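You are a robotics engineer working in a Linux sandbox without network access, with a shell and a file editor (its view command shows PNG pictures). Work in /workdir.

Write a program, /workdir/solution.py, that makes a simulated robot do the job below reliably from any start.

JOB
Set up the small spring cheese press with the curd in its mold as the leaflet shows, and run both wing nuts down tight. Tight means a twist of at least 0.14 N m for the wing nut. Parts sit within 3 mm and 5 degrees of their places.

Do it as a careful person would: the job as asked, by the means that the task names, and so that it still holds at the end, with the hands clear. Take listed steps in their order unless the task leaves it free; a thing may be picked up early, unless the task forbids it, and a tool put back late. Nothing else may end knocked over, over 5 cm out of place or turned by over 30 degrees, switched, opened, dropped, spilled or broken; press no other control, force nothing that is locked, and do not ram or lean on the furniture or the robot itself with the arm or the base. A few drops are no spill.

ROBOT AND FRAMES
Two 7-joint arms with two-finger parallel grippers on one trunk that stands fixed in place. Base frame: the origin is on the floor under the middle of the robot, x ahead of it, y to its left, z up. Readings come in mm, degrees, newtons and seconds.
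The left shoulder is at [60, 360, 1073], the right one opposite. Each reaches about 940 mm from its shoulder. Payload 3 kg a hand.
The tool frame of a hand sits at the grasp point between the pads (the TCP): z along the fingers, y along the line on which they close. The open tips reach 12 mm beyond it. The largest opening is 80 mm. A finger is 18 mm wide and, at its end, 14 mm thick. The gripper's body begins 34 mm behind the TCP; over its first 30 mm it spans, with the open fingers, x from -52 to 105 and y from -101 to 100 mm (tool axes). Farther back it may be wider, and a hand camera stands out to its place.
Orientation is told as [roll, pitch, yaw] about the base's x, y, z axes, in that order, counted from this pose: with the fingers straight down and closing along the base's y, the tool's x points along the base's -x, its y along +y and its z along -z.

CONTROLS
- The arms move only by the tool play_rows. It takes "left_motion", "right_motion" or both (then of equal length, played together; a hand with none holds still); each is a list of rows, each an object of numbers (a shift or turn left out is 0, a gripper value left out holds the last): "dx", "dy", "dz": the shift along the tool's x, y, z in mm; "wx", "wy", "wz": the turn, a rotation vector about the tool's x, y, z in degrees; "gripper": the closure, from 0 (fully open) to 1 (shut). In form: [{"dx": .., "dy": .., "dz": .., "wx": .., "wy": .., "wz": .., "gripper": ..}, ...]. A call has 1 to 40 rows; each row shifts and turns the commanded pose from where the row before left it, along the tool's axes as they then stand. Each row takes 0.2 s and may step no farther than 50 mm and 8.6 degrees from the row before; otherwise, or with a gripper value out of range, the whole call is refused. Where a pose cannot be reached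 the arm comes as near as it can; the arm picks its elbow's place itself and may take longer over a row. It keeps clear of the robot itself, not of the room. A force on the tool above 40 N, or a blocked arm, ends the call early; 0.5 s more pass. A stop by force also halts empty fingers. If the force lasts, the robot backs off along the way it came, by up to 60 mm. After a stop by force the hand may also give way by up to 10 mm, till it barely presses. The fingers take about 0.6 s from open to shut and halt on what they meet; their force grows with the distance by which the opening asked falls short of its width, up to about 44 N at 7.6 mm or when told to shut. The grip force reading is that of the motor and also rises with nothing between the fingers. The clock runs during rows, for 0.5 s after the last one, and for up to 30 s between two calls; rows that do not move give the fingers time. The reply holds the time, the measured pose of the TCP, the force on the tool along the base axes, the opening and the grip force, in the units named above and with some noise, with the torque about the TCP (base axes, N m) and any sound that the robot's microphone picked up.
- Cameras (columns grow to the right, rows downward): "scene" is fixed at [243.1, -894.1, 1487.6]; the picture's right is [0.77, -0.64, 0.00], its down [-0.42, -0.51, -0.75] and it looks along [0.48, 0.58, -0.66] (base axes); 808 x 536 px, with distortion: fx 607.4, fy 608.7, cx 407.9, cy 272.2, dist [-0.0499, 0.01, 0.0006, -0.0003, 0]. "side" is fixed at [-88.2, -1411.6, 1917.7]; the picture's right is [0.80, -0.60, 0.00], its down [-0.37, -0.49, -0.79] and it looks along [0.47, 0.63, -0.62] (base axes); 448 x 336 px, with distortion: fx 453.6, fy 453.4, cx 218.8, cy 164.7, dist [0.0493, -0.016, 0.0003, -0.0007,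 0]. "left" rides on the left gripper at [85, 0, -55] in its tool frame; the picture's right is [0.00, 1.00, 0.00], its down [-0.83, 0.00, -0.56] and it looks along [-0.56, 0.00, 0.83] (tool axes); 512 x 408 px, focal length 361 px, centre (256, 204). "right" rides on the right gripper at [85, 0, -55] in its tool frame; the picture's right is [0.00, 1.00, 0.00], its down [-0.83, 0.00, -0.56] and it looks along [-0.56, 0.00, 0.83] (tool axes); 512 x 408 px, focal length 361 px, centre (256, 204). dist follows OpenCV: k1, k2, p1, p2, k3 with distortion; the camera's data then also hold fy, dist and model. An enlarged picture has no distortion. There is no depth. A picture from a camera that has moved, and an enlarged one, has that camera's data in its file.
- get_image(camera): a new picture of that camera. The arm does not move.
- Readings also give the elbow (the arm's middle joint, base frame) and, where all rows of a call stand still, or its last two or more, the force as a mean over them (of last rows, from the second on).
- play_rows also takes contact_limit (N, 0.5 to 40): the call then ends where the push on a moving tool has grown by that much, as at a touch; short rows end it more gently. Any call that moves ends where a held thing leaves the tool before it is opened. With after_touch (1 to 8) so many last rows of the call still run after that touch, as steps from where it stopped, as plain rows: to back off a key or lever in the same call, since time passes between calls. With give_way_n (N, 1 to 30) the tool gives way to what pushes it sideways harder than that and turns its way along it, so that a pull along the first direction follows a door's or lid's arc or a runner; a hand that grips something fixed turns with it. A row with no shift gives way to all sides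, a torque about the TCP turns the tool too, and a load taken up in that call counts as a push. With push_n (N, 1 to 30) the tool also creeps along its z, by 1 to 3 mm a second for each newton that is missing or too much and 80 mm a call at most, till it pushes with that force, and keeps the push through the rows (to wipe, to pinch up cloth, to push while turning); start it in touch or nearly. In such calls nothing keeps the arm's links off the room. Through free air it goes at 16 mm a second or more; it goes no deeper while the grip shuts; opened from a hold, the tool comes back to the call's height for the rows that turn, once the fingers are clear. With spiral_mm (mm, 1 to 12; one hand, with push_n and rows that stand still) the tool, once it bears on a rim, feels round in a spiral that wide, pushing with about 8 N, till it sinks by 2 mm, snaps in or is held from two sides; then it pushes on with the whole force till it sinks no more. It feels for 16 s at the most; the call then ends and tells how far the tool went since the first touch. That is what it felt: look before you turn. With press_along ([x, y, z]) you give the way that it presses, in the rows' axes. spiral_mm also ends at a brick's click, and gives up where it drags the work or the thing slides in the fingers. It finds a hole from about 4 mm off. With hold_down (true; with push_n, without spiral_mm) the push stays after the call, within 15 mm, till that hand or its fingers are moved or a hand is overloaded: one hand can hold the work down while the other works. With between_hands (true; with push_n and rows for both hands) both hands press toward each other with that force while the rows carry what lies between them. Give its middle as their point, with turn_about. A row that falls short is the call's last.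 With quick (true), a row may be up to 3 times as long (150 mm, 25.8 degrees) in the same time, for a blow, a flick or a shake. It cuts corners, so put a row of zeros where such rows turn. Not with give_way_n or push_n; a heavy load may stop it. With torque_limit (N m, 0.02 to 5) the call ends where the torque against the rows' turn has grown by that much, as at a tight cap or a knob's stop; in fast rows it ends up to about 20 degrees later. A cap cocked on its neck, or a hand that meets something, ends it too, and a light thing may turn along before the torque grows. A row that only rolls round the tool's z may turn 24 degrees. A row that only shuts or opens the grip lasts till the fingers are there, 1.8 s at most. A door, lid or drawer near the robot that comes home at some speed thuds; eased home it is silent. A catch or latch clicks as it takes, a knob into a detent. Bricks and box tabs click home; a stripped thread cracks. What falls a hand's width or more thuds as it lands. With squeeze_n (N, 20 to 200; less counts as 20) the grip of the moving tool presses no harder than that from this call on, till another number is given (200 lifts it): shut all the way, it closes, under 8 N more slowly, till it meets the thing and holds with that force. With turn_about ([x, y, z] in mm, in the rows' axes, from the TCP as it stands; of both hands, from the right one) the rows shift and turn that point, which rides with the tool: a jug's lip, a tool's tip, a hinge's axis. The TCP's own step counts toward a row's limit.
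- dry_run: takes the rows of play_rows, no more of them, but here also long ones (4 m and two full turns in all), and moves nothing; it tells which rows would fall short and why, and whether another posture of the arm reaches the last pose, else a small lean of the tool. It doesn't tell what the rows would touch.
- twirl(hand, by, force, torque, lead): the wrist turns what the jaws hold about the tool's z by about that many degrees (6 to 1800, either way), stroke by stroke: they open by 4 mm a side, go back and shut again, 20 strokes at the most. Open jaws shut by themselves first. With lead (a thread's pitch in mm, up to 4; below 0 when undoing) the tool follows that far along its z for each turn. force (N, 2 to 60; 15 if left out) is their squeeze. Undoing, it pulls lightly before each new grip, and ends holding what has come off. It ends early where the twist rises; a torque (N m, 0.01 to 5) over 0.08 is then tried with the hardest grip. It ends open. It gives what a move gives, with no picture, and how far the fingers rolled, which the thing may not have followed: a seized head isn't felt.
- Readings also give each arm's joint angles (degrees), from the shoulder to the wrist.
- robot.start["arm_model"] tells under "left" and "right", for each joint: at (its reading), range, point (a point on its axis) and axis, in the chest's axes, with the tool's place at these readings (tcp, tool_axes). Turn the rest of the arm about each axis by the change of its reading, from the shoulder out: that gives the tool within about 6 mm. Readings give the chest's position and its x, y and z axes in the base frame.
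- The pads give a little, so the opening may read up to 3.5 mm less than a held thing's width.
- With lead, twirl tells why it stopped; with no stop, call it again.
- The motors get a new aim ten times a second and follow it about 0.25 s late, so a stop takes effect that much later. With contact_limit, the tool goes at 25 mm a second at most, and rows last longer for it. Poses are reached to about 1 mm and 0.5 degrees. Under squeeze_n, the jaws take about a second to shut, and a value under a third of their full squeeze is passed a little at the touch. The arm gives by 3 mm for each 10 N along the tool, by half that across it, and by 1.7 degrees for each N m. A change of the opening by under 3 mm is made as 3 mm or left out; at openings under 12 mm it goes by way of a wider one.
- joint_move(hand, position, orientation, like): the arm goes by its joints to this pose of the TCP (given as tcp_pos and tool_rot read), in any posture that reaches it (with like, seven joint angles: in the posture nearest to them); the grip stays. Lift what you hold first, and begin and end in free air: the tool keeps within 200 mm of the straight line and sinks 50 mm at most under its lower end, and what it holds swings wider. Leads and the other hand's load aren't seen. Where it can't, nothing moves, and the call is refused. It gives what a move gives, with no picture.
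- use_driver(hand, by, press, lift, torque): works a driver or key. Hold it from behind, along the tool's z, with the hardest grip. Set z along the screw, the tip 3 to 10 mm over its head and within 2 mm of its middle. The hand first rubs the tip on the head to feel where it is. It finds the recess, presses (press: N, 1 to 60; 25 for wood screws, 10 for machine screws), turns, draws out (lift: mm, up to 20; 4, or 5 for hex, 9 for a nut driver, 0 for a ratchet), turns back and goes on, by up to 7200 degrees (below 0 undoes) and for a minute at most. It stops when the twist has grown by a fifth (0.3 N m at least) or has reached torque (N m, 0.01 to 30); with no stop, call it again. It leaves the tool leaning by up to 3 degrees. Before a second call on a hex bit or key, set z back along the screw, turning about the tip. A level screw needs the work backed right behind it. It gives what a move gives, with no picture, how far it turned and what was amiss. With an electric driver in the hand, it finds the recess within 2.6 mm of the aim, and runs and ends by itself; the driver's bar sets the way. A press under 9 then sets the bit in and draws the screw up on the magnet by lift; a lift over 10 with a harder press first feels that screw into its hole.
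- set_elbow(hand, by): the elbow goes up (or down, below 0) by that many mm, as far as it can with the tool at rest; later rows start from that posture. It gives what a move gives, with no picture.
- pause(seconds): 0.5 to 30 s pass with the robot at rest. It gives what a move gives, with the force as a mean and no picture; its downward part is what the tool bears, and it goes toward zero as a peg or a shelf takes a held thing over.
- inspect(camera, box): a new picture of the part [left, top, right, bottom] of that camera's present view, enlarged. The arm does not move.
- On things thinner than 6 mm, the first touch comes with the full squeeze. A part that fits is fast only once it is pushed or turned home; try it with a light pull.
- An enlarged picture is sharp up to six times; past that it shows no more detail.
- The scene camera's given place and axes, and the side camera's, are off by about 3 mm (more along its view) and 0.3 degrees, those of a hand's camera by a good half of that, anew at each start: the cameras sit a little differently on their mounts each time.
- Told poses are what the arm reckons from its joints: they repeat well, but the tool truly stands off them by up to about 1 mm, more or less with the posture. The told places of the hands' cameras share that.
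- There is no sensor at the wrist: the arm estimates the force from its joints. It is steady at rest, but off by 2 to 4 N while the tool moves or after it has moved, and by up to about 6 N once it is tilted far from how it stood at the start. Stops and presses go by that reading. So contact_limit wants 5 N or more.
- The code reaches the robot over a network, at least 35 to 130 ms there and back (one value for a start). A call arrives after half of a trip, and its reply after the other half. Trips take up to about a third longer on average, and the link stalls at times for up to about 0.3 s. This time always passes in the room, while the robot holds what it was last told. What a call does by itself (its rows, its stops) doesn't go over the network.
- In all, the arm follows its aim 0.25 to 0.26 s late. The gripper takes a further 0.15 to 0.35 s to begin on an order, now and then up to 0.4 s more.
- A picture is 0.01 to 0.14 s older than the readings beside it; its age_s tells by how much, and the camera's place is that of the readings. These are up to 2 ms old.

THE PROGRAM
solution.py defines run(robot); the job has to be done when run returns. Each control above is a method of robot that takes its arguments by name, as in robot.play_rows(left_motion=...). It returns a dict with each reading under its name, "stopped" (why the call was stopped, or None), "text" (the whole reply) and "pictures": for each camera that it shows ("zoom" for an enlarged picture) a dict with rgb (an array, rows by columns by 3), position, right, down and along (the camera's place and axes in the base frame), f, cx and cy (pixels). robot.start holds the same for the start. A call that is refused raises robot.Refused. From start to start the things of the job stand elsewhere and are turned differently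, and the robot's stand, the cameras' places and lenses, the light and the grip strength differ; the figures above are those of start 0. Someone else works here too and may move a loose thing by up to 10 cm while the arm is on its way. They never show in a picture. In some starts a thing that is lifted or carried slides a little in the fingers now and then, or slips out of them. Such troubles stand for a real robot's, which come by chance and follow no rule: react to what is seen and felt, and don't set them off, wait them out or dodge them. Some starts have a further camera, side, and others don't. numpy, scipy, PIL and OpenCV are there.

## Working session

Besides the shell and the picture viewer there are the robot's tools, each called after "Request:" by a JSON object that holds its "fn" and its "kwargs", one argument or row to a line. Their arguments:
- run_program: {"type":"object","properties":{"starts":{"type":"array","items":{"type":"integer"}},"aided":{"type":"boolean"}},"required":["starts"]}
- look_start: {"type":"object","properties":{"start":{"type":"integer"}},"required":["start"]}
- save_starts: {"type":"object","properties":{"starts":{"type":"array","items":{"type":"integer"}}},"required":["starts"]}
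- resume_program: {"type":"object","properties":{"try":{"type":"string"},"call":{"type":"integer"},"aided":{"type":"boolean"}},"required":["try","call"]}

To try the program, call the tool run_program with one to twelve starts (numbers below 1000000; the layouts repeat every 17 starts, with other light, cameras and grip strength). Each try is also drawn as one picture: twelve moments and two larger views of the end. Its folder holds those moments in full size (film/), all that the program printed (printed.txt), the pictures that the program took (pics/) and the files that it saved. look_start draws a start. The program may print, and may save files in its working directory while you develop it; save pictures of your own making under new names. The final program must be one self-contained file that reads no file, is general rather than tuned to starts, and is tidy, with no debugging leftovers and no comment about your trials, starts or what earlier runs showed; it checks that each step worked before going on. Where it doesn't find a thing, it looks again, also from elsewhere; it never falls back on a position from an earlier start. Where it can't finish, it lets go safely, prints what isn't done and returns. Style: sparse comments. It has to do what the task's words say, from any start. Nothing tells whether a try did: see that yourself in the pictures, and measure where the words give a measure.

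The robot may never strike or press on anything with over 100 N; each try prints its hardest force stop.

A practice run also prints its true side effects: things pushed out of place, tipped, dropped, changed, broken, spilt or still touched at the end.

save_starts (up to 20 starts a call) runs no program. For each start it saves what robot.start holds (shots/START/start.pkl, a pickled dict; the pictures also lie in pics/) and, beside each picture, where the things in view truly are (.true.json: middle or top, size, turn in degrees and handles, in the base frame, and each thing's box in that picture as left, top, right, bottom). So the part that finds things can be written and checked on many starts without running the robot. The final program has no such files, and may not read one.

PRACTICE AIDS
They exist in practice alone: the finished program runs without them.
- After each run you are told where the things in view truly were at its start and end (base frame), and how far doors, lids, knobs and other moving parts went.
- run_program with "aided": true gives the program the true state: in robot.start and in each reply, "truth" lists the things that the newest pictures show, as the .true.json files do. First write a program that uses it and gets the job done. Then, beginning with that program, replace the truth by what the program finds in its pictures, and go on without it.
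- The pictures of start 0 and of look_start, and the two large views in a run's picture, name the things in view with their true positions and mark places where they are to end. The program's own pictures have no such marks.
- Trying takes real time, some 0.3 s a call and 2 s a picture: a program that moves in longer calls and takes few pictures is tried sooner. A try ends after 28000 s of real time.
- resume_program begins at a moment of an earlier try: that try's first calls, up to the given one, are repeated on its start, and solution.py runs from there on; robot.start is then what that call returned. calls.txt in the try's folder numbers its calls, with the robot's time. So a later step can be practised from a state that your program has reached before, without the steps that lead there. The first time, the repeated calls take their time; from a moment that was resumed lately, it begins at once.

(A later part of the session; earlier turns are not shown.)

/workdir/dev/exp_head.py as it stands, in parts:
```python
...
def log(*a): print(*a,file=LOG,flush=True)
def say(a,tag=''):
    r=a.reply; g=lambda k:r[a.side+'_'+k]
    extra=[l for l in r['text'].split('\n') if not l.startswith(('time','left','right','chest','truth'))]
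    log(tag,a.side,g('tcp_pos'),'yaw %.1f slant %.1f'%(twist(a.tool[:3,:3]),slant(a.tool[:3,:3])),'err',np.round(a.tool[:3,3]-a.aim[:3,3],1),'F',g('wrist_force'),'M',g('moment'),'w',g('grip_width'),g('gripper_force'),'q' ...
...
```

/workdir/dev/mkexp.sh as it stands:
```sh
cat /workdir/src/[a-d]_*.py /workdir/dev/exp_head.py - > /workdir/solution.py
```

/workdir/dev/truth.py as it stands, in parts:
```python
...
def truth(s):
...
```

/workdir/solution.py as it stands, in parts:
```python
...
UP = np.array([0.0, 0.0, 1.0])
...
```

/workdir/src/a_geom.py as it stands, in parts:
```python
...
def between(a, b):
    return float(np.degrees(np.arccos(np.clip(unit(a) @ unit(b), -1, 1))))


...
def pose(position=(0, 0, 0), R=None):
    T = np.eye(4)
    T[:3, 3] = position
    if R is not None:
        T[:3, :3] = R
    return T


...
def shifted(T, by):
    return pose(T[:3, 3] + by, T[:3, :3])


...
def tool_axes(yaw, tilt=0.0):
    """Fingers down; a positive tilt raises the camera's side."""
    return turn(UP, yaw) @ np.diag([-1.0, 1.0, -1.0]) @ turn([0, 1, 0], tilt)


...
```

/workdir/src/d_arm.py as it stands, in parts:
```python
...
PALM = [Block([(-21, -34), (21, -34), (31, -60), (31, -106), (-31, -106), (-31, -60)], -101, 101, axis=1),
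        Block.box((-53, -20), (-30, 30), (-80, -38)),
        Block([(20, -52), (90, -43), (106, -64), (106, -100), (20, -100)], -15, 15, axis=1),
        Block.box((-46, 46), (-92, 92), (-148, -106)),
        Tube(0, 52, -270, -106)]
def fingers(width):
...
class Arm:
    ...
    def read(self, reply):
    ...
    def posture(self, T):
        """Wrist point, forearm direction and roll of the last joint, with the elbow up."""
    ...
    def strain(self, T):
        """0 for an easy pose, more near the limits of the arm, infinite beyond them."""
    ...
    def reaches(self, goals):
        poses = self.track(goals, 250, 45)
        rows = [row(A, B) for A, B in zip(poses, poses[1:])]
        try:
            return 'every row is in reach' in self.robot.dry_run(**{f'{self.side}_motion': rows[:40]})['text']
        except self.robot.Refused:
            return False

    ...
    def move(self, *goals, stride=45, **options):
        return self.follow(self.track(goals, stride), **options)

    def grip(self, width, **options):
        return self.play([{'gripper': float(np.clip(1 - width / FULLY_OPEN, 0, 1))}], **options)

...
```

View /workdir/start0/pics/000_scene.png

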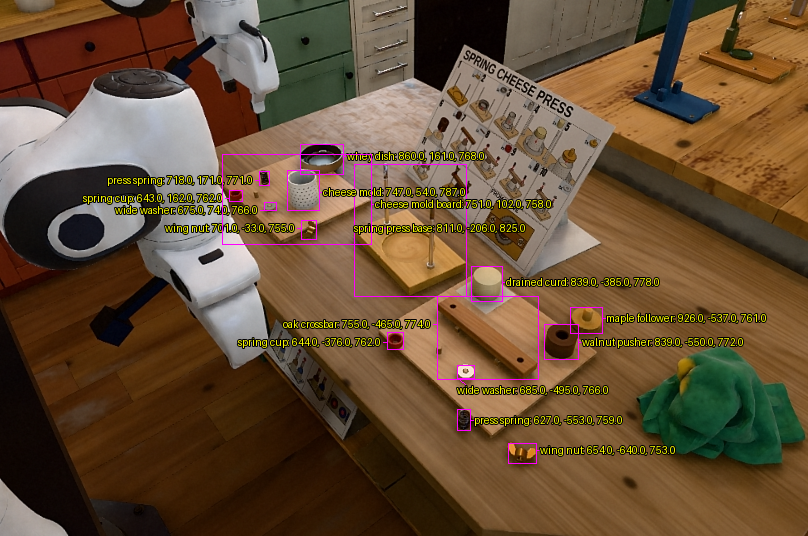

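```bash
cd /workdir; cat dev/truth.py dev/sheet.py; python3 - <<'E'
import sys; sys.path.insert(0,'dev')
from truth import truth
for s in (0,1):
    for t in truth(s): print(s,t)
E
ls runs; cat solution.py | tail -40
```

```text
import json
def truth(s):
    things={}
    for c in ['scene','side','left','right']:
        try: d=json.load(open(f'/workdir/shots/{s}/pics/000_{c}.true.json'))
        except: continue
        for t in d['things']:
            things[(t['name'],tuple(t['centre']))]=t
    return [things[k] for k in sorted(things)]
import cv2,numpy as np
def sheet(ims,path,cols=4,size=None,labels=None):
    size=size or (ims[0].shape[1],ims[0].shape[0])
    t=[]
    for i,im in enumerate(ims):
        im=cv2.resize(np.ascontiguousarray(im),size,interpolation=cv2.INTER_AREA)
        if labels: cv2.putText(im,str(labels[i]),(3,14),0,0.5,(0,255,255),1)
        t.append(im)
    while len(t)%cols: t.append(np.zeros_like(t[0]))
    cv2.imwrite(path,np.vstack([np.hstack(t[i:i+cols]) for i in range(0,len(t),cols)]))
0 {'name': 'cheese mold', 'centre': [747.0, 54.0, 787.0], 'size': [59.0, 58.0, 60.0], 'yaw': 94.0, 'tilt': 0, 'foot_top_z': [757.0, 817.0]}
0 {'name': 'cheese mold board', 'centre': [751.0, 102.0, 758.0], 'size': [260.0, 220.0, 26.0], 'yaw': -91.0, 'tilt': 0, 'foot_top_z': [745.0, 771.0]}
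0 {'name': 'drained curd', 'centre': [839.0, -385.0, 778.0], 'size': [50.0, 50.0, 42.0], 'yaw': -90.0, 'tilt': 0, 'foot_top_z': [757.0, 799.0], 'box': [256, 384, 290, 408]}
0 {'name': 'maple follower', 'centre': [926.0, -537.0, 761.0], 'size': [51.0, 50.0, 32.0], 'yaw': 36.0, 'tilt': 0, 'foot_top_z': [745.0, 777.0], 'box': [178, 404, 193, 408]}
0 {'name': 'oak crossbar', 'centre': [755.0, -465.0, 774.0], 'size': [192.0, 32.0, 14.0], 'yaw': -90.0, 'tilt': 0, 'foot_top_z': [767.0, 781.0], 'box': [144, 360, 287, 382]}
0 {'name': 'press spring', 'centre': [627.0, -553.0, 759.0], 'size': [17.0, 17.0, 28.0], 'yaw': -134.0, 'tilt': 0, 'foot_top_z': [745.0, 773.0], 'box': [129, 287, 148, 313]}
0 {'name': 'press spring', 'centre': [718.0, 171.0, 771.0], 'size': [17.0, 17.0, 28.0], 'yaw': -9.0, 'tilt': 0, 'foot_top_z': [757.0, 785.0]}
0 {'name': 'spring cup', 'centre': [643.0, 162.0, 762.0], 'size': [25.0, 25.0, 11.0], 'yaw': -107.0, 'tilt': 0, 'foot_top_z': [757.0, 768.0]}
0 {'name': 'spring cup', 'centre': [644.0, -376.0, 762.0], 'size': [25.0, 25.0, 11.0], 'yaw': 163.0, 'tilt': 0, 'foot_top_z': [757.0, 768.0], 'box': [273, 300, 294, 321]}
0 {'name': 'spring press base', 'centre': [811.0, -206.0, 825.0], 'size': [200.0, 124.0, 160.0], 'yaw': -97.0, 'tilt': 0, 'foot_top_z': [745.0, 904.0], 'box': [317, 346, 445, 408]}
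0 {'name': 'walnut pusher', 'centre': [839.0, -550.0, 772.0], 'size': [47.0, 47.0, 30.0], 'yaw': -90.0, 'tilt': 0, 'foot_top_z': [757.0, 787.0], 'box': [146, 383, 181, 408]}
0 {'name': 'whey dish', 'centre': [860.0, 161.0, 768.0], 'size': [96.0, 96.0, 22.0], 'yaw': 178.0, 'tilt': 0, 'foot_top_z': [757.0, 779.0]}
0 {'name': 'wide washer', 'centre': [675.0, 74.0, 766.0], 'size': [25.0, 25.0, 2.0], 'yaw': -91.0, 'tilt': 0, 'foot_top_z': [765.0, 767.0]}
0 {'name': 'wide washer', 'centre': [685.0, -495.0, 766.0], 'size': [25.0, 25.0, 2.0], 'yaw': -90.0, 'tilt': 0, 'foot_top_z': [765.0, 767.0], 'box': [180, 327, 200, 341]}
0 {'name': 'wing nut', 'centre': [654.0, -640.0, 753.0], 'size': [39.0, 17.0, 21.0], 'yaw': 124.0, 'tilt': 90, 'foot_top_z': [745.0, 762.0], 'box': [65, 300, 91, 309]}
0 {'name': 'wing nut', 'centre': [701.0, -33.0, 755.0], 'size': [39.0, 17.0, 21.0], 'yaw': -156.0, 'tilt': 80, 'foot_top_z': [737.0, 772.0]}
1 {'name': 'cheese mold', 'centre': [759.0, 94.0, 787.0], 'size': [59.0, 58.0, 60.0], 'yaw': -62.0, 'tilt': 0, 'foot_top_z': [757.0, 817.0]}
1 {'name': 'cheese mold board', 'centre': [760.0, 135.0, 758.0], 'size': [260.0, 220.0, 26.0], 'yaw': -90.0, 'tilt': 0, 'foot_top_z': [745.0, 771.0]}
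1 {'name': 'drained curd', 'centre': [839.0, -335.0, 778.0], 'size': [50.0, 50.0, 42.0], 'yaw': -90.0, 'tilt': 0, 'foot_top_z': [757.0, 799.0], 'box': [287, 360, 323, 403]}
1 {'name': 'maple follower', 'centre': [917.0, -390.0, 761.0], 'size': [51.0, 50.0, 32.0], 'yaw': 162.0, 'tilt': 0, 'foot_top_z': [745.0, 777.0], 'box': [251, 382, 282, 408]}
1 {'name': 'oak crossbar', 'centre': [755.0, -415.0, 774.0], 'size': [192.0, 32.0, 14.0], 'yaw': -90.0, 'tilt': 0, 'foot_top_z': [767.0, 781.0], 'box': [177, 332, 323, 355]}
1 {'name': 'press spring', 'centre': [633.0, 224.0, 759.0], 'size': [17.0, 17.0, 28.0], 'yaw': -15.0, 'tilt': 0, 'foot_top_z': [745.0, 773.0]}
1 {'name': 'press spring', 'centre': [653.0, -388.0, 771.0], 'size': [17.0, 17.0, 28.0], 'yaw': -98.0, 'tilt': 0, 'foot_top_z': [757.0, 785.0], 'box': [265, 277, 279, 303]}
1 {'name': 'spring cup', 'centre': [623.0, 125.0, 750.0], 'size': [25.0, 25.0, 11.0], 'yaw': 60.0, 'tilt': 0, 'foot_top_z': [745.0, 756.0]}
1 {'name': 'spring cup', 'centre': [670.0, -310.0, 762.0], 'size': [25.0, 25.0, 11.0], 'yaw': -170.0, 'tilt': 0, 'foot_top_z': [757.0, 768.0], 'box': [323, 284, 345, 305]}
1 {'name': 'spring press base', 'centre': [797.0, -119.0, 825.0], 'size': [200.0, 124.0, 160.0], 'yaw': -3.0, 'tilt': 0, 'foot_top_z': [745.0, 904.0], 'box': [393, 299, 512, 394]}
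1 {'name': 'walnut pusher', 'centre': [915.0, -484.0, 760.0], 'size': [47.0, 47.0, 30.0], 'yaw': 170.0, 'tilt': 0, 'foot_top_z': [745.0, 775.0], 'box': [193, 382, 224, 408]}
1 {'name': 'whey dish', 'centre': [869.0, 241.0, 768.0], 'size': [96.0, 96.0, 22.0], 'yaw': 70.0, 'tilt': 0, 'foot_top_z': [757.0, 779.0]}
1 {'name': 'wide washer', 'centre': [685.0, -445.0, 766.0], 'size': [25.0, 25.0, 2.0], 'yaw': -90.0, 'tilt': 0, 'foot_top_z': [765.0, 767.0], 'box': [216, 297, 236, 312]}
1 {'name': 'wide washer', 'centre': [685.0, 105.0, 766.0], 'size': [25.0, 25.0, 2.0], 'yaw': -90.0, 'tilt': 0, 'foot_top_z': [765.0, 767.0]}
1 {'name': 'wing nut', 'centre': [629.0, -553.0, 753.0], 'size': [39.0, 17.0, 21.0], 'yaw': -95.0, 'tilt': 90, 'foot_top_z': [745.0, 762.0], 'box': [117, 257, 151, 276]}
1 {'name': 'wing nut', 'centre': [751.0, 10.0, 765.0], 'size': [39.0, 17.0, 21.0], 'yaw': -4.0, 'tilt': 90, 'foot_top_z': [757.0, 774.0]}
002_start0
003_start1
004_start3
005_start2
006_start2
007_start14
008_start0
008_start1
008_start2
008_start3
008_start4
008_start5
009_start10
009_start11
009_start12
009_start13
009_start14
009_start15
009_start16
009_start6
009_start7
009_start8
009_start9
            shot = self.robot.inspect(camera=self.side, box=box)['pictures']['zoom']
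        axes = Rotation.from_matrix(np.c_[shot['right'], shot['down'], shot['along']]).as_matrix()
        camera = pose(shot['position'] + self.tool[:3, :3] @ self.mount, axes)
        covers = [(Shape(fingers(self.width)), self.tool)]
        return View(shot['rgb'], camera, shot['f'], (shot['cx'] - 0.5, shot['cy'] - 0.5), covers)


import time,pickle
LOG=open('log.txt','w')
def log(*a): print(*a,file=LOG,flush=True)
def say(a,tag=''):
    r=a.reply; g=lambda k:r[a.side+'_'+k]
    extra=[l for l in r['text'].split('\n') if not l.startswith(('time','left','right','chest','truth'))]
    log(tag,a.side,g('tcp_pos'),'yaw %.1f slant %.1f'%(twist(a.tool[:3,:3]),slant(a.tool[:3,:3])),'err',np.round(a.tool[:3,3]-a.aim[:3,3],1),'F',g('wrist_force'),'M',g('moment'),'w',g('grip_width'),g('gripper_force'),'q',g('joint angles'),'t',r['time'],r['stopped'] or '',extra or '')
def pack(v,a): return dict(rgb=v.rgb,camera=v.camera,f=v.f,centre=v.centre,tool=a.tool,width=a.width,side=a.side)
def vantage(arm,eye):
    best=None
    for yaw in range(-180,180,15):
        R=tool_axes(yaw,PLUMB_TILT); T=pose(eye-R@CAMERA[:3,3],R)
        c=arm.strain(T)*3+abs(arm.posture(T)[2]-arm.posture(arm.tool)[2])/180
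        if best is None or c<best[0]: best=c,T
    return best[1]
def run(robot):
    t0=time.time()
    arms={s:Arm(robot,s) for s in('left','right')}
    out=dict(fingers=[],survey=[],truth=robot.start.get('truth'))
    for side,ys in (('left',(-30,110,250)),('right',(-170,-320,-470,-620))):
        a=arms[side]; a.view()
        eyes=[(670,y) for y in ys]+[(850,y) for y in ys[::-1]]
        for i,e in enumerate(eyes):
            T=vantage(a,np.r_[e,1100.])
            ok=a.reaches([T])
            a.move(T); say(a,'eye %s %s strain %.2f roll %.0f'%(e,ok,a.strain(T),a.posture(T)[2]+a.mid_roll))
            out['survey'].append(pack(a.view(),a))
            if i==1:
                for s in(-1,1): out['fingers'].append(pack(a.view(apply(a.tool,[9,s*48,2]),20),a))
        sg=1 if side=='left' else -1
        a.move(pose([450,sg*450,1080],tool_axes(0))); say(a,'park')
    pickle.dump(out,open('data.pkl','wb'))
    print('real',time.time()-t0)
```

```bash
cd /workdir; sh dev/mkexp.sh <<'EOF'
def run(robot):
    a=Arm(robot,'right')
    P=np.array([640.,-170.,745.])
    a.grip(40)
    for tilt,yaw in ((0,0),(-30,0),(-36,0),(-45,0),(0,90),(48,90),(55,90),(62,90)):
        R=tool_axes(yaw,tilt)
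        pts=np.vstack([s.corners for s in PALM+fingers(40)])@R.T
        low=-pts[:,2].min()
        T=pose(P+UP*(low+8),R)
        if tilt>0 or yaw: T=shifted(T,[-30,60,0])
        up=pose(np.r_[T[:2,3],900],R)
        log('reach',a.reaches([up,T]),'strain',a.strain(T))
        a.move(up); a.move(T,contact_limit=8); say(a,'tilt %d low %.1f'%(tilt,low))
        if a.stopped: 
            a.move(up); continue
        a.move(shifted(T,-32*UP),stride=1.0,contact_limit=6); say(a,'  touch')
        a.read(robot.pause(seconds=0.6)); say(a,'  rest')
        log('  => tilt',tilt,'model',round(low,1),'measured',round(a.tool[2,3]-745,1))
        robot.get_image(camera='scene')
        a.move(up)
EOF
python3 - <<'E'
import sys; sys.path.insert(0,'dev')
from truth import truth
for s in range(17):
    print(s,[(t['name'][-4:],t['centre'][:2],t['yaw']) for t in truth(s) if 'base' in t['name'] or ('board' not in t['name'] and -330<t['centre'][1]<10 and t['centre'][0]<800)])
E
```

```text
0 [('base', [811.0, -206.0], -97.0), (' nut', [701.0, -33.0], -156.0)]
1 [(' cup', [670.0, -310.0], -170.0), ('base', [797.0, -119.0], -3.0)]
2 [('base', [864.0, -122.0], -3.0), (' nut', [666.0, -78.0], 86.0)]
3 [('base', [814.0, -200.0], -87.0), (' nut', [694.0, -78.0], -146.0)]
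4 [('base', [779.0, -197.0], -165.0), (' nut', [640.0, -17.0], -150.0)]
5 [('base', [816.0, -192.0], 5.0), (' nut', [723.0, -14.0], -21.0)]
6 [('base', [850.0, -209.0], 176.0), (' nut', [680.0, -233.0], 170.0)]
7 [(' cup', [658.0, -321.0], -23.0), ('base', [734.0, -189.0], -12.0)]
8 [('base', [797.0, -173.0], -92.0), (' nut', [653.0, -29.0], 37.0)]
9 [('base', [829.0, -213.0], 150.0), (' nut', [750.0, -45.0], 4.0)]
10 [('base', [795.0, -231.0], -164.0), (' nut', [685.0, -57.0], -11.0)]
11 [(' cup', [708.0, -326.0], -10.0), ('base', [812.0, -172.0], -10.0), (' nut', [727.0, -10.0], -30.0)]
12 [('base', [812.0, -203.0], 4.0), (' nut', [714.0, 6.0], -69.0)]
13 [('base', [840.0, -191.0], -176.0), (' nut', [673.0, -91.0], 99.0)]
14 [('base', [797.0, -135.0], 21.0)]
15 [('base', [818.0, -199.0], -78.0), (' nut', [652.0, -124.0], -11.0)]
16 [('base', [823.0, -140.0], 73.0), (' nut', [667.0, -7.0], 148.0)]
```

```bash
cd /workdir; sed -i 's/P=np.array(\[640.,-170.,745.\])/P=np.array([685.,-170.,745.])/; s/T=shifted(T,\[-30,60,0\])/T=shifted(T,[-75,-20,0])/' solution.py; tail -22 solution.py | head -12
```

```text
        if best is None or c<best[0]: best=c,T
    return best[1]
def run(robot):
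    a=Arm(robot,'right')
    P=np.array([685.,-170.,745.])
    a.grip(40)
    for tilt,yaw in ((0,0),(-30,0),(-36,0),(-45,0),(0,90),(48,90),(55,90),(62,90)):
        R=tool_axes(yaw,tilt)
        pts=np.vstack([s.corners for s in PALM+fingers(40)])@R.T
        low=-pts[:,2].min()
        T=pose(P+UP*(low+8),R)
        if tilt>0 or yaw: T=shifted(T,[-75,-20,0])
```

Request:
{"fn": "run_program", "kwargs": {
  "starts": [16]
}}

```text
start 16: the program ran to its end; ended at 86 s after 48 calls; force stops 0; side effects: none; picture: runs/010_start16/film.png
truly, at the start (base frame, mm): spring press base middle [823.0, -140.0, 825.0], turned 73.0 degrees; whey dish middle [745.0, 203.0, 768.0], turned -2.0 degrees; cheese mold middle [800.0, 65.0, 787.0], turned -90.0 degrees; drained curd middle [839.0, -335.0, 778.0], turned -90.0 degrees; maple follower middle [810.0, -431.0, 773.0], turned -178.0 degrees; walnut pusher middle [869.0, -511.0, 772.0], turned 19.0 degrees; oak crossbar middle [755.0, -415.0, 774.0], turned -90.0 degrees; spring cup middle [640.0, 149.0, 756.0], turned -146.0 degrees; press spring middle [651.0, 214.0, 771.0], turned -138.0 degrees; wide washer middle [685.0, 105.0, 766.0], turned -90.0 degrees; spring cup middle [808.0, -525.0, 762.0], turned 32.0 degrees; press spring middle [630.0, -408.0, 759.0], turned -25.0 degrees; wide washer middle [685.0, -445.0, 766.0], turned -90.0 degrees; wing nut middle [667.0, -7.0, 754.0], turned 148.0 degrees; wing nut middle [650.0, -493.0, 764.0], turned 109.0 degrees; cheese mold board middle [760.0, 135.0, 758.0], turned -90.0 degrees
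truly, at the end (base frame, mm): spring press base middle [823.0, -140.0, 825.0], turned 73.0 degrees; whey dish middle [745.0, 203.0, 768.0], turned -2.0 degrees; cheese mold middle [800.0, 65.0, 787.0], turned -90.0 degrees; drained curd middle [839.0, -335.0, 778.0], turned -90.0 degrees; maple follower middle [810.0, -431.0, 773.0], turned -178.0 degrees; walnut pusher middle [869.0, -511.0, 772.0], turned 19.0 degrees; oak crossbar middle [755.0, -415.0, 774.0], turned -90.0 degrees; spring cup middle [640.0, 149.0, 756.0], turned -146.0 degrees; press spring middle [651.0, 214.0, 771.0], turned -138.0 degrees; wide washer middle [685.0, 105.0, 766.0], turned -90.0 degrees; spring cup middle [808.0, -525.0, 762.0], turned 32.0 degrees; press spring middle [630.0, -408.0, 759.0], turned -25.0 degrees; wide washer middle [685.0, -445.0, 766.0], turned -90.0 degrees; wing nut middle [667.0, -7.0, 754.0], turned 148.0 degrees; wing nut middle [650.0, -493.0, 764.0], turned 109.0 degrees; curd board middle [760.0, -415.0, 758.0], turned -90.0 degrees
```

```bash
cd /workdir; cut -c1-260 runs/010_start16/log.txt
```

```text
reach True strain 0.0
tilt 0 low 12.0 right [684.8, -170.4, 764.8] yaw 0.2 slant 0.1 err [-0.2 -0.4 -0.2] F [-0.6, 0.5, 0.3] M [-0.13, 0.05, -0.01] w 40.0 0.1 q [12.8, 44.4, 4.2, 101.2, -5.4, 34.6, 20.1] t 9.1  
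  touch right [685.1, -169.9, 758.0] yaw 0.2 slant 0.1 err [0. 0. 0.] F [-0.4, 1.0, 0.7] M [-0.32, 0.23, -0.09] w 40.0 0.0 q [12.9, 45.3, 4.1, 100.8, -5.4, 34.1, 20.1] t 11.8 stopped in row 11 (right hand): the force on the tool changed by as much as was asked
  rest right [685.2, -169.8, 758.0] yaw 0.2 slant 0.1 err [0.1 0.1 0. ] F [-0.4, 1.0, 0.8] M [-0.32, 0.22, -0.08] w 40.0 0.1 q [12.9, 45.3, 4.1, 100.8, -5.4, 34.1, 20.1] t 13.0  
  => tilt 0 model 12.0 measured 13.0
reach True strain inf
tilt -30 low 14.9 right [685.1, -170.9, 768.0] yaw -0.4 slant 29.7 err [ 0.1 -0.9  0.1] F [-0.9, 1.3, 0.8] M [-0.18, 0.13, -0.08] w 40.0 0.1 q [34.9, 45.4, -21.2, 116.6, -24.2, -8.6, 48.6] t 22.0  
  touch right [684.6, -170.3, 760.4] yaw -0.4 slant 29.7 err [0. 0. 0.] F [-4.2, 1.6, 2.3] M [-0.3, -0.02, -0.02] w 40.0 0.1 q [35.2, 46.6, -21.4, 116.1, -23.8, -9.2, 48.7] t 25.1 stopped in row 13 (right hand): the force on the tool changed by as much as was 
  rest right [684.7, -170.3, 760.4] yaw -0.4 slant 29.7 err [0.1 0.  0. ] F [-2.4, 1.9, 0.6] M [-0.27, -0.07, 0.02] w 40.0 0.1 q [35.1, 46.6, -21.4, 116.1, -23.8, -9.2, 48.7] t 26.2  
  => tilt -30 model 14.9 measured 15.4
reach True strain inf
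tilt -36 low 18.1 right [685.2, -170.5, 770.7] yaw 0.1 slant 36.0 err [ 0.2 -0.5 -0.4] F [-1.4, 1.4, -0.9] M [-0.29, -0.17, -0.15] w 40.0 0.0 q [45.0, 49.9, -31.7, 118.3, -22.0, -17.8, 53.1] t 34.1  
  touch right [684.7, -169.9, 760.7] yaw 0.1 slant 35.7 err [0. 0. 0.] F [-1.7, 2.4, 1.9] M [-0.28, 0.09, -0.08] w 40.0 0.1 q [44.6, 51.2, -31.2, 117.5, -21.5, -18.0, 53.1] t 37.5 stopped in row 14 (right hand): the force on the tool changed by as much as was 
  rest right [684.7, -169.9, 760.6] yaw 0.1 slant 35.7 err [ 0.   0.  -0.1] F [-1.0, 2.7, 2.0] M [-0.27, 0.11, -0.11] w 40.0 0.1 q [44.6, 51.2, -31.2, 117.5, -21.5, -17.9, 53.1] t 38.7  
  => tilt -36 model 18.1 measured 15.6
reach True strain inf
tilt -45 low 33.2 right [685.2, -169.9, 785.7] yaw 0.3 slant 45.3 err [ 0.2  0.1 -0.5] F [-0.9, 1.8, -0.7] M [-0.11, -0.02, -0.1] w 40.0 0.1 q [57.7, 57.6, -44.0, 120.9, -15.0, -28.5, 58.3] t 46.4  
  touch right [684.9, -169.9, 777.3] yaw 0.2 slant 44.9 err [0. 0. 0.] F [-0.8, 1.8, -0.8] M [-0.13, -0.07, -0.17] w 40.0 0.2 q [57.1, 58.5, -43.3, 120.2, -14.7, -28.7, 58.4] t 49.4 stopped in row 12 (right hand): the force on the tool changed by as much as wa
  rest right [684.8, -169.8, 777.7] yaw 0.1 slant 45.1 err [-0.1  0.1  0.4] F [-0.4, 1.9, 1.0] M [-0.14, 0.1, -0.17] w 40.0 0.1 q [57.2, 58.6, -43.4, 120.3, -14.5, -29.0, 58.4] t 50.5  
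  => tilt -45 model 33.2 measured 32.7
reach False strain 0.0
tilt 0 low 12.0 right [690.9, -180.4, 773.3] yaw -148.4 slant 20.8 err [80.9  9.6  8.3] F [0.1, 2.1, 0.3] M [-0.27, 0.16, -0.12] w 40.0 0.0 q [79.8, 81.3, -68.0, 106.8, 99.2, 48.1, 117.3] t 64.6  
  touch right [694.4, -181.1, 764.4] yaw -148.4 slant 20.8 err [0. 0. 0.] F [-0.3, 1.3, -0.2] M [-0.23, -0.17, -0.04] w 40.0 0.1 q [77.3, 79.0, -64.9, 105.4, 97.3, 44.8, 116.8] t 67.8 stopped in row 13 (right hand): the force on the tool changed by as much as 
  rest right [694.4, -181.0, 764.5] yaw -148.4 slant 20.8 err [0.  0.1 0.1] F [-0.4, 1.8, -0.4] M [-0.22, -0.16, -0.05] w 40.0 0.0 q [77.4, 79.0, -64.9, 105.4, 97.3, 44.8, 116.8] t 68.9  
  => tilt 0 model 12.0 measured 19.5
reach False strain 0.0
tilt 48 low 14.7 right [693.6, -180.6, 766.2] yaw -147.1 slant 57.6 err [0. 0. 0.] F [-0.3, 2.8, 1.2] M [-0.18, 0.07, -0.4] w 40.0 0.1 q [66.1, 61.2, -48.5, 112.2, 163.9, 39.2, 43.8] t 72.8 stopped in row 2 (right hand): the force on the tool changed by as muc
reach True strain 0.0
tilt 55 low 21.6 right [628.3, -173.4, 760.6] yaw -210.8 slant 36.9 err [0. 0. 0.] F [-1.2, 1.6, -0.8] M [-0.14, -0.1, -0.08] w 40.0 0.0 q [56.0, 60.3, -30.0, 89.2, 156.6, -23.8, 94.3] t 81.1 stopped in row 3 (right hand): the force on the tool changed by as m
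reach True strain 0.0
tilt 62 low 29.0 right [619.6, -173.4, 760.2] yaw -219.5 slant 43.5 err [0. 0. 0.] F [-1.0, 2.6, 0.1] M [-0.26, -0.14, -0.08] w 40.0 0.2 q [62.6, 68.2, -37.0, 84.4, 161.4, -31.1, 103.0] t 85.1 stopped in row 1 (right hand): the force on the tool changed by as 
```

```bash
cd /workdir; sed -i 's/Block(\[(20, -52), (90, -43), (106, -64), (106, -100), (20, -100)\]/Block([(20, -52), (94.5, -48.5), (106, -65), (106, -100), (20, -100)]/' src/d_arm.py; sh dev/mkexp.sh <<'EOF'
def run(robot):
    a=Arm(robot,'right')
    log(robot.start['arm_model']['right'])
    P=np.array([610.,-190.,745.])
    a.grip(40)
    for tilt,yaw in ((0,90),(48,90),(55,90),(62,90),(48,20),(48,140),(0,140),(0,0),(-25,0),(0,0)):
        R=tool_axes(yaw,tilt)
        pts=np.vstack([s.corners for s in PALM+fingers(40)])@R.T
        low=-pts[:,2].min()
        T=pose(P+UP*(low+8),R)
        up=pose(np.r_[T[:2,3],900],R)
        log('reach',a.reaches([up,T]),'strain',a.strain(T),'posture',[np.round(v,2) for v in a.posture(T)])
        if yaw!=90:
            a.move(up); say(a,'up %d %d'%(tilt,yaw)); log(a.strain(up),a.posture(up)[2]+a.mid_roll,between(a.posture(up)[1],up[:3,2])); continue
        a.move(up); a.move(T,contact_limit=8); say(a,'tilt %d low %.1f'%(tilt,low))
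        if a.stopped: 
            a.move(up); continue
        a.move(shifted(T,-32*UP),stride=1.0,contact_limit=6); say(a,'  touch')
        a.read(robot.pause(seconds=0.6))
        log('  => tilt',tilt,'model',round(low,1),'measured',round(a.tool[2,3]-745,1))
        robot.get_image(camera='scene')
        a.move(up)
EOF
```

```text
(no output)
```

Request:
{"fn": "run_program", "kwargs": {
  "starts": [16]
}}

```text
start 16: the program ran to its end; ended at 73 s after 41 calls; force stops 0; side effects: none; picture: runs/011_start16/film.png
truly, at the start (base frame, mm): spring press base middle [823.0, -140.0, 825.0], turned 73.0 degrees; whey dish middle [745.0, 203.0, 768.0], turned -2.0 degrees; cheese mold middle [800.0, 65.0, 787.0], turned -90.0 degrees; drained curd middle [839.0, -335.0, 778.0], turned -90.0 degrees; maple follower middle [810.0, -431.0, 773.0], turned -178.0 degrees; walnut pusher middle [869.0, -511.0, 772.0], turned 19.0 degrees; oak crossbar middle [755.0, -415.0, 774.0], turned -90.0 degrees; spring cup middle [640.0, 149.0, 756.0], turned -146.0 degrees; press spring middle [651.0, 214.0, 771.0], turned -138.0 degrees; wide washer middle [685.0, 105.0, 766.0], turned -90.0 degrees; spring cup middle [808.0, -525.0, 762.0], turned 32.0 degrees; press spring middle [630.0, -408.0, 759.0], turned -25.0 degrees; wide washer middle [685.0, -445.0, 766.0], turned -90.0 degrees; wing nut middle [667.0, -7.0, 754.0], turned 148.0 degrees; wing nut middle [650.0, -493.0, 764.0], turned 109.0 degrees; cheese mold board middle [760.0, 135.0, 758.0], turned -90.0 degrees
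truly, at the end (base frame, mm): spring press base middle [823.0, -140.0, 825.0], turned 73.0 degrees; whey dish middle [745.0, 203.0, 768.0], turned -2.0 degrees; cheese mold middle [800.0, 65.0, 787.0], turned -90.0 degrees; drained curd middle [839.0, -335.0, 778.0], turned -90.0 degrees; maple follower middle [810.0, -431.0, 773.0], turned -178.0 degrees; walnut pusher middle [869.0, -511.0, 772.0], turned 19.0 degrees; oak crossbar middle [755.0, -415.0, 774.0], turned -90.0 degrees; spring cup middle [640.0, 149.0, 756.0], turned -146.0 degrees; press spring middle [651.0, 214.0, 771.0], turned -138.0 degrees; wide washer middle [685.0, 105.0, 766.0], turned -90.0 degrees; spring cup middle [808.0, -525.0, 762.0], turned 32.0 degrees; press spring middle [630.0, -408.0, 759.0], turned -25.0 degrees; wide washer middle [685.0, -445.0, 766.0], turned -90.0 degrees; wing nut middle [667.0, -7.0, 754.0], turned 148.0 degrees; wing nut middle [650.0, -493.0, 764.0], turned 109.0 degrees; curd board middle [760.0, -415.0, 758.0], turned -90.0 degrees
```

```bash
cd /workdir; cut -c1-900 runs/011_start16/log.txt | sed 's/F \[.*q \[/q [/'; ls runs/011_start16/pics
```

```text
{'at': [2.76, -16.46, -0.42, 139.48, -0.42, 56.94, 2.4], 'range': [[-164.0, 164.0], [-99.0, 99.0], [-164.0, 164.0], [6.0, 174.0], [-164.0, 164.0], [-33.0, 179.0], [-209.0, 119.0]], 'point': [[60.0, -360.0, 0.0], [60.0, -360.0, 0.0], [-29.4, -364.3, 303.0], [49.6, -361.1, 326.4], [416.2, -345.7, 186.4], [416.2, -345.7, 186.4], [504.3, -342.2, 79.4]], 'axis': [[0.0, 0.0, 1.0], [-0.0481, 0.9988, 0.0], [-0.283, -0.0136, 0.959], [-0.0411, 0.9992, 0.0021], [0.8378, 0.0356, -0.5449], [-0.0451, 0.999, -0.0041], [0.0009, -0.0041, -1.0]], 'slides': [False, False, False, False, False, False, False], 'tcp':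 [504.3, -342.6, -20.6], 'tool_axes': [[-1.0, -0.0032, -0.0009], [-0.0032, 1.0, -0.0041], [0.0009, -0.0041, -1.0]]}
reach True strain 0.0 posture [array([ 525.92, -215.97,  972.  ]), array([ 0.41,  0.13, -0.9 ]), np.float64(27.83)]
tilt 0 low 12.0 right [609.6, -190.0, 764.5] yaw -269.9 slant 0.1 err [-0.4  0.  -0.5] q [11.5, 35.4, 5.2, 119.5, -6.9, 25.6, -68.2] t 10.5  
  touch right [610.1, -189.9, 757.9] yaw -269.9 slant 0.1 err [0. 0. 0.] q [11.6, 36.3, 5.0, 119.1, -7.1, 25.0, -68.0] t 13.2 stopped in row 11 (right hand): the force on the tool changed by as much as was asked; the commanded pose now lies on the row's line, as far along as the tool got ["stopped in row 11 (right hand): the force on the tool changed by as much as was asked; the commanded pose now lies on the row's line, as far along as the tool got"]
  => tilt 0 model 12.0 measured 13.0
reach True strain 0.0 posture [array([563.09, -85.99, 961.56]), array([ 0.5 ,  0.27, -0.82]), np.float64(-12.79)]
tilt 48 low 14.7 right [609.9, -189.8, 767.1] yaw 89.9 slant 47.9 err [-0.1  0.2 -0.6] q [30.5, 46.7, -2.3, 98.7, -42.3, 68.9, -33.1] t 23.8  
  touch right [609.9, -189.6, 760.9] yaw 89.7 slant 48.0 err [0. 0. 0.] q [30.6, 47.6, -2.3, 98.2, -42.4, 68.5, -32.6] t 26.8 stopped in row 12 (right hand): the force on the tool changed by as much as was asked; the commanded pose now lies on the row's line, as far along as the tool got ["stopped in row 12 (right hand): the force on the tool changed by as much as was asked; the commanded pose now lies on the row's line, as far along as the tool got"]
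  => tilt 48 model 14.7 measured 15.9
reach True strain 0.0 posture [array([564.39, -63.6 , 955.  ]), array([ 0.51,  0.3 , -0.81]), np.float64(-13.78)]
tilt 55 low 21.6 right [610.1, -190.3, 773.8] yaw -269.8 slant 55.2 err [ 0.1 -0.3 -0.8] q [32.8, 49.2, -2.7, 95.2, -44.8, 76.1, -32.0] t 35.9  
  touch right [610.1, -191.0, 762.6] yaw -269.7 slant 55.1 err [0. 0. 0.] q [32.7, 50.6, -2.8, 94.5, -44.9, 75.5, -31.6] t 39.3 stopped in row 14 (right hand): the force on the tool changed by as much as was asked; the commanded pose now lies on the row's line, as far along as the tool got ["stopped in row 14 (right hand): the force on the tool changed by as much as was asked; the commanded pose now lies on the row's line, as far along as the tool got"]
  => tilt 55 model 21.6 measured 17.6
reach True strain 0.0 posture [array([565.04, -42.74, 945.93]), array([ 0.51,  0.32, -0.8 ]), np.float64(-14.28)]
tilt 62 low 29.0 right [609.8, -189.5, 781.7] yaw 90.0 slant 61.8 err [-0.2  0.5 -0.3] q [34.8, 51.9, -3.3, 91.2, -46.1, 83.3, -32.0] t 48.1  
  touch right [610.1, -189.8, 770.4] yaw 90.0 slant 61.7 err [0. 0. 0.] q [34.7, 53.4, -3.3, 90.4, -46.2, 82.7, -31.6] t 51.2 stopped in row 13 (right hand): the force on the tool changed by as much as was asked; the commanded pose now lies on the row's line, as far along as the tool got ["stopped in row 13 (right hand): the force on the tool changed by as much as was asked; the commanded pose now lies on the row's line, as far along as the tool got"]
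  => tilt 62 model 29.0 measured 25.4
reach True strain 0.0 posture [array([ 698.33, -154.99,  971.59]), array([ 0.75,  0.24, -0.62]), np.float64(-43.25)]
up 48 20 right [609.3, -188.8, 900.0] yaw 20.0 slant 48.0 err [-0.7  1.2  0. ] q [-5.8, 56.4, 38.1, 68.1, -24.1, 113.4, 12.8] t 58.1  
0.0 2.0166505563551596 109.34662334830836
reach True strain inf posture [array([ 500.47, -158.92,  961.7 ]), array([ 0.37,  0.17, -0.91]), np.float64(-13.02)]
up 48 140 right [609.3, -189.2, 899.8] yaw -219.8 slant 48.1 err [-0.7  0.8 -0.2] q [-21.8, 26.4, 50.3, 127.2, -91.6, 59.9, -48.0] t 63.1  
0.07759375600284858 48.627126087174815 43.099410607846806
reach True strain 0.0 posture [array([ 525.92, -215.97,  972.  ]), array([ 0.41,  0.13, -0.9 ]), np.float64(77.83)]
up 0 140 right [609.3, -189.0, 900.4] yaw -219.8 slant 0.4 err [-0.7  1.   0.4] q [-44.1, 39.6, 65.3, 118.8, -47.0, 52.7, -92.3] t 65.1  
0.0 122.8336058275388 40.154880717078505
reach True strain 0.0 posture [array([ 525.92, -215.97,  972.  ]), array([ 0.41,  0.13, -0.9 ]), np.float64(-62.17)]
up 0 0 right [609.8, -189.3, 900.4] yaw -0.3 slant 0.4 err [-0.2  0.7  0.4] q [-24.5, 24.7, 42.9, 120.6, -24.9, 43.6, 34.6] t 69.9  
0.0 -17.166394172461224 40.154880717078505
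reach True strain inf posture [array([ 599.14, -214.41,  991.02]), array([ 0.56,  0.15, -0.82]), np.float64(151.11)]
up -25 0 right [608.8, -189.8, 900.0] yaw -0.2 slant 25.2 err [-1.2  0.2  0. ] q [-11.4, 17.2, 24.3, 132.2, -59.5, 13.6, 66.8] t 71.3  
0.9251561701055282 -74.9909220356114 10.052127752722566
reach True strain 0.0 posture [array([ 525.92, -215.97,  972.  ]), array([ 0.41,  0.13, -0.9 ]), np.float64(-62.17)]
up 0 0 right [609.6, -189.3, 900.0] yaw 0.2 slant 0.4 err [-0.4  0.7  0. ] q [-22.8, 23.9, 41.0, 121.0, -23.6, 42.7, 33.2] t 72.7  
0.0 -17.166394172461224 40.154880717078505
000_left.json
000_left.png
000_right.json
000_right.png
000_scene.json
000_scene.png
000_side.json
000_side.png
008_scene.json
008_scene.png
016_scene.json
016_scene.png
024_scene.json
024_scene.png
032_scene.json
032_scene.png
```

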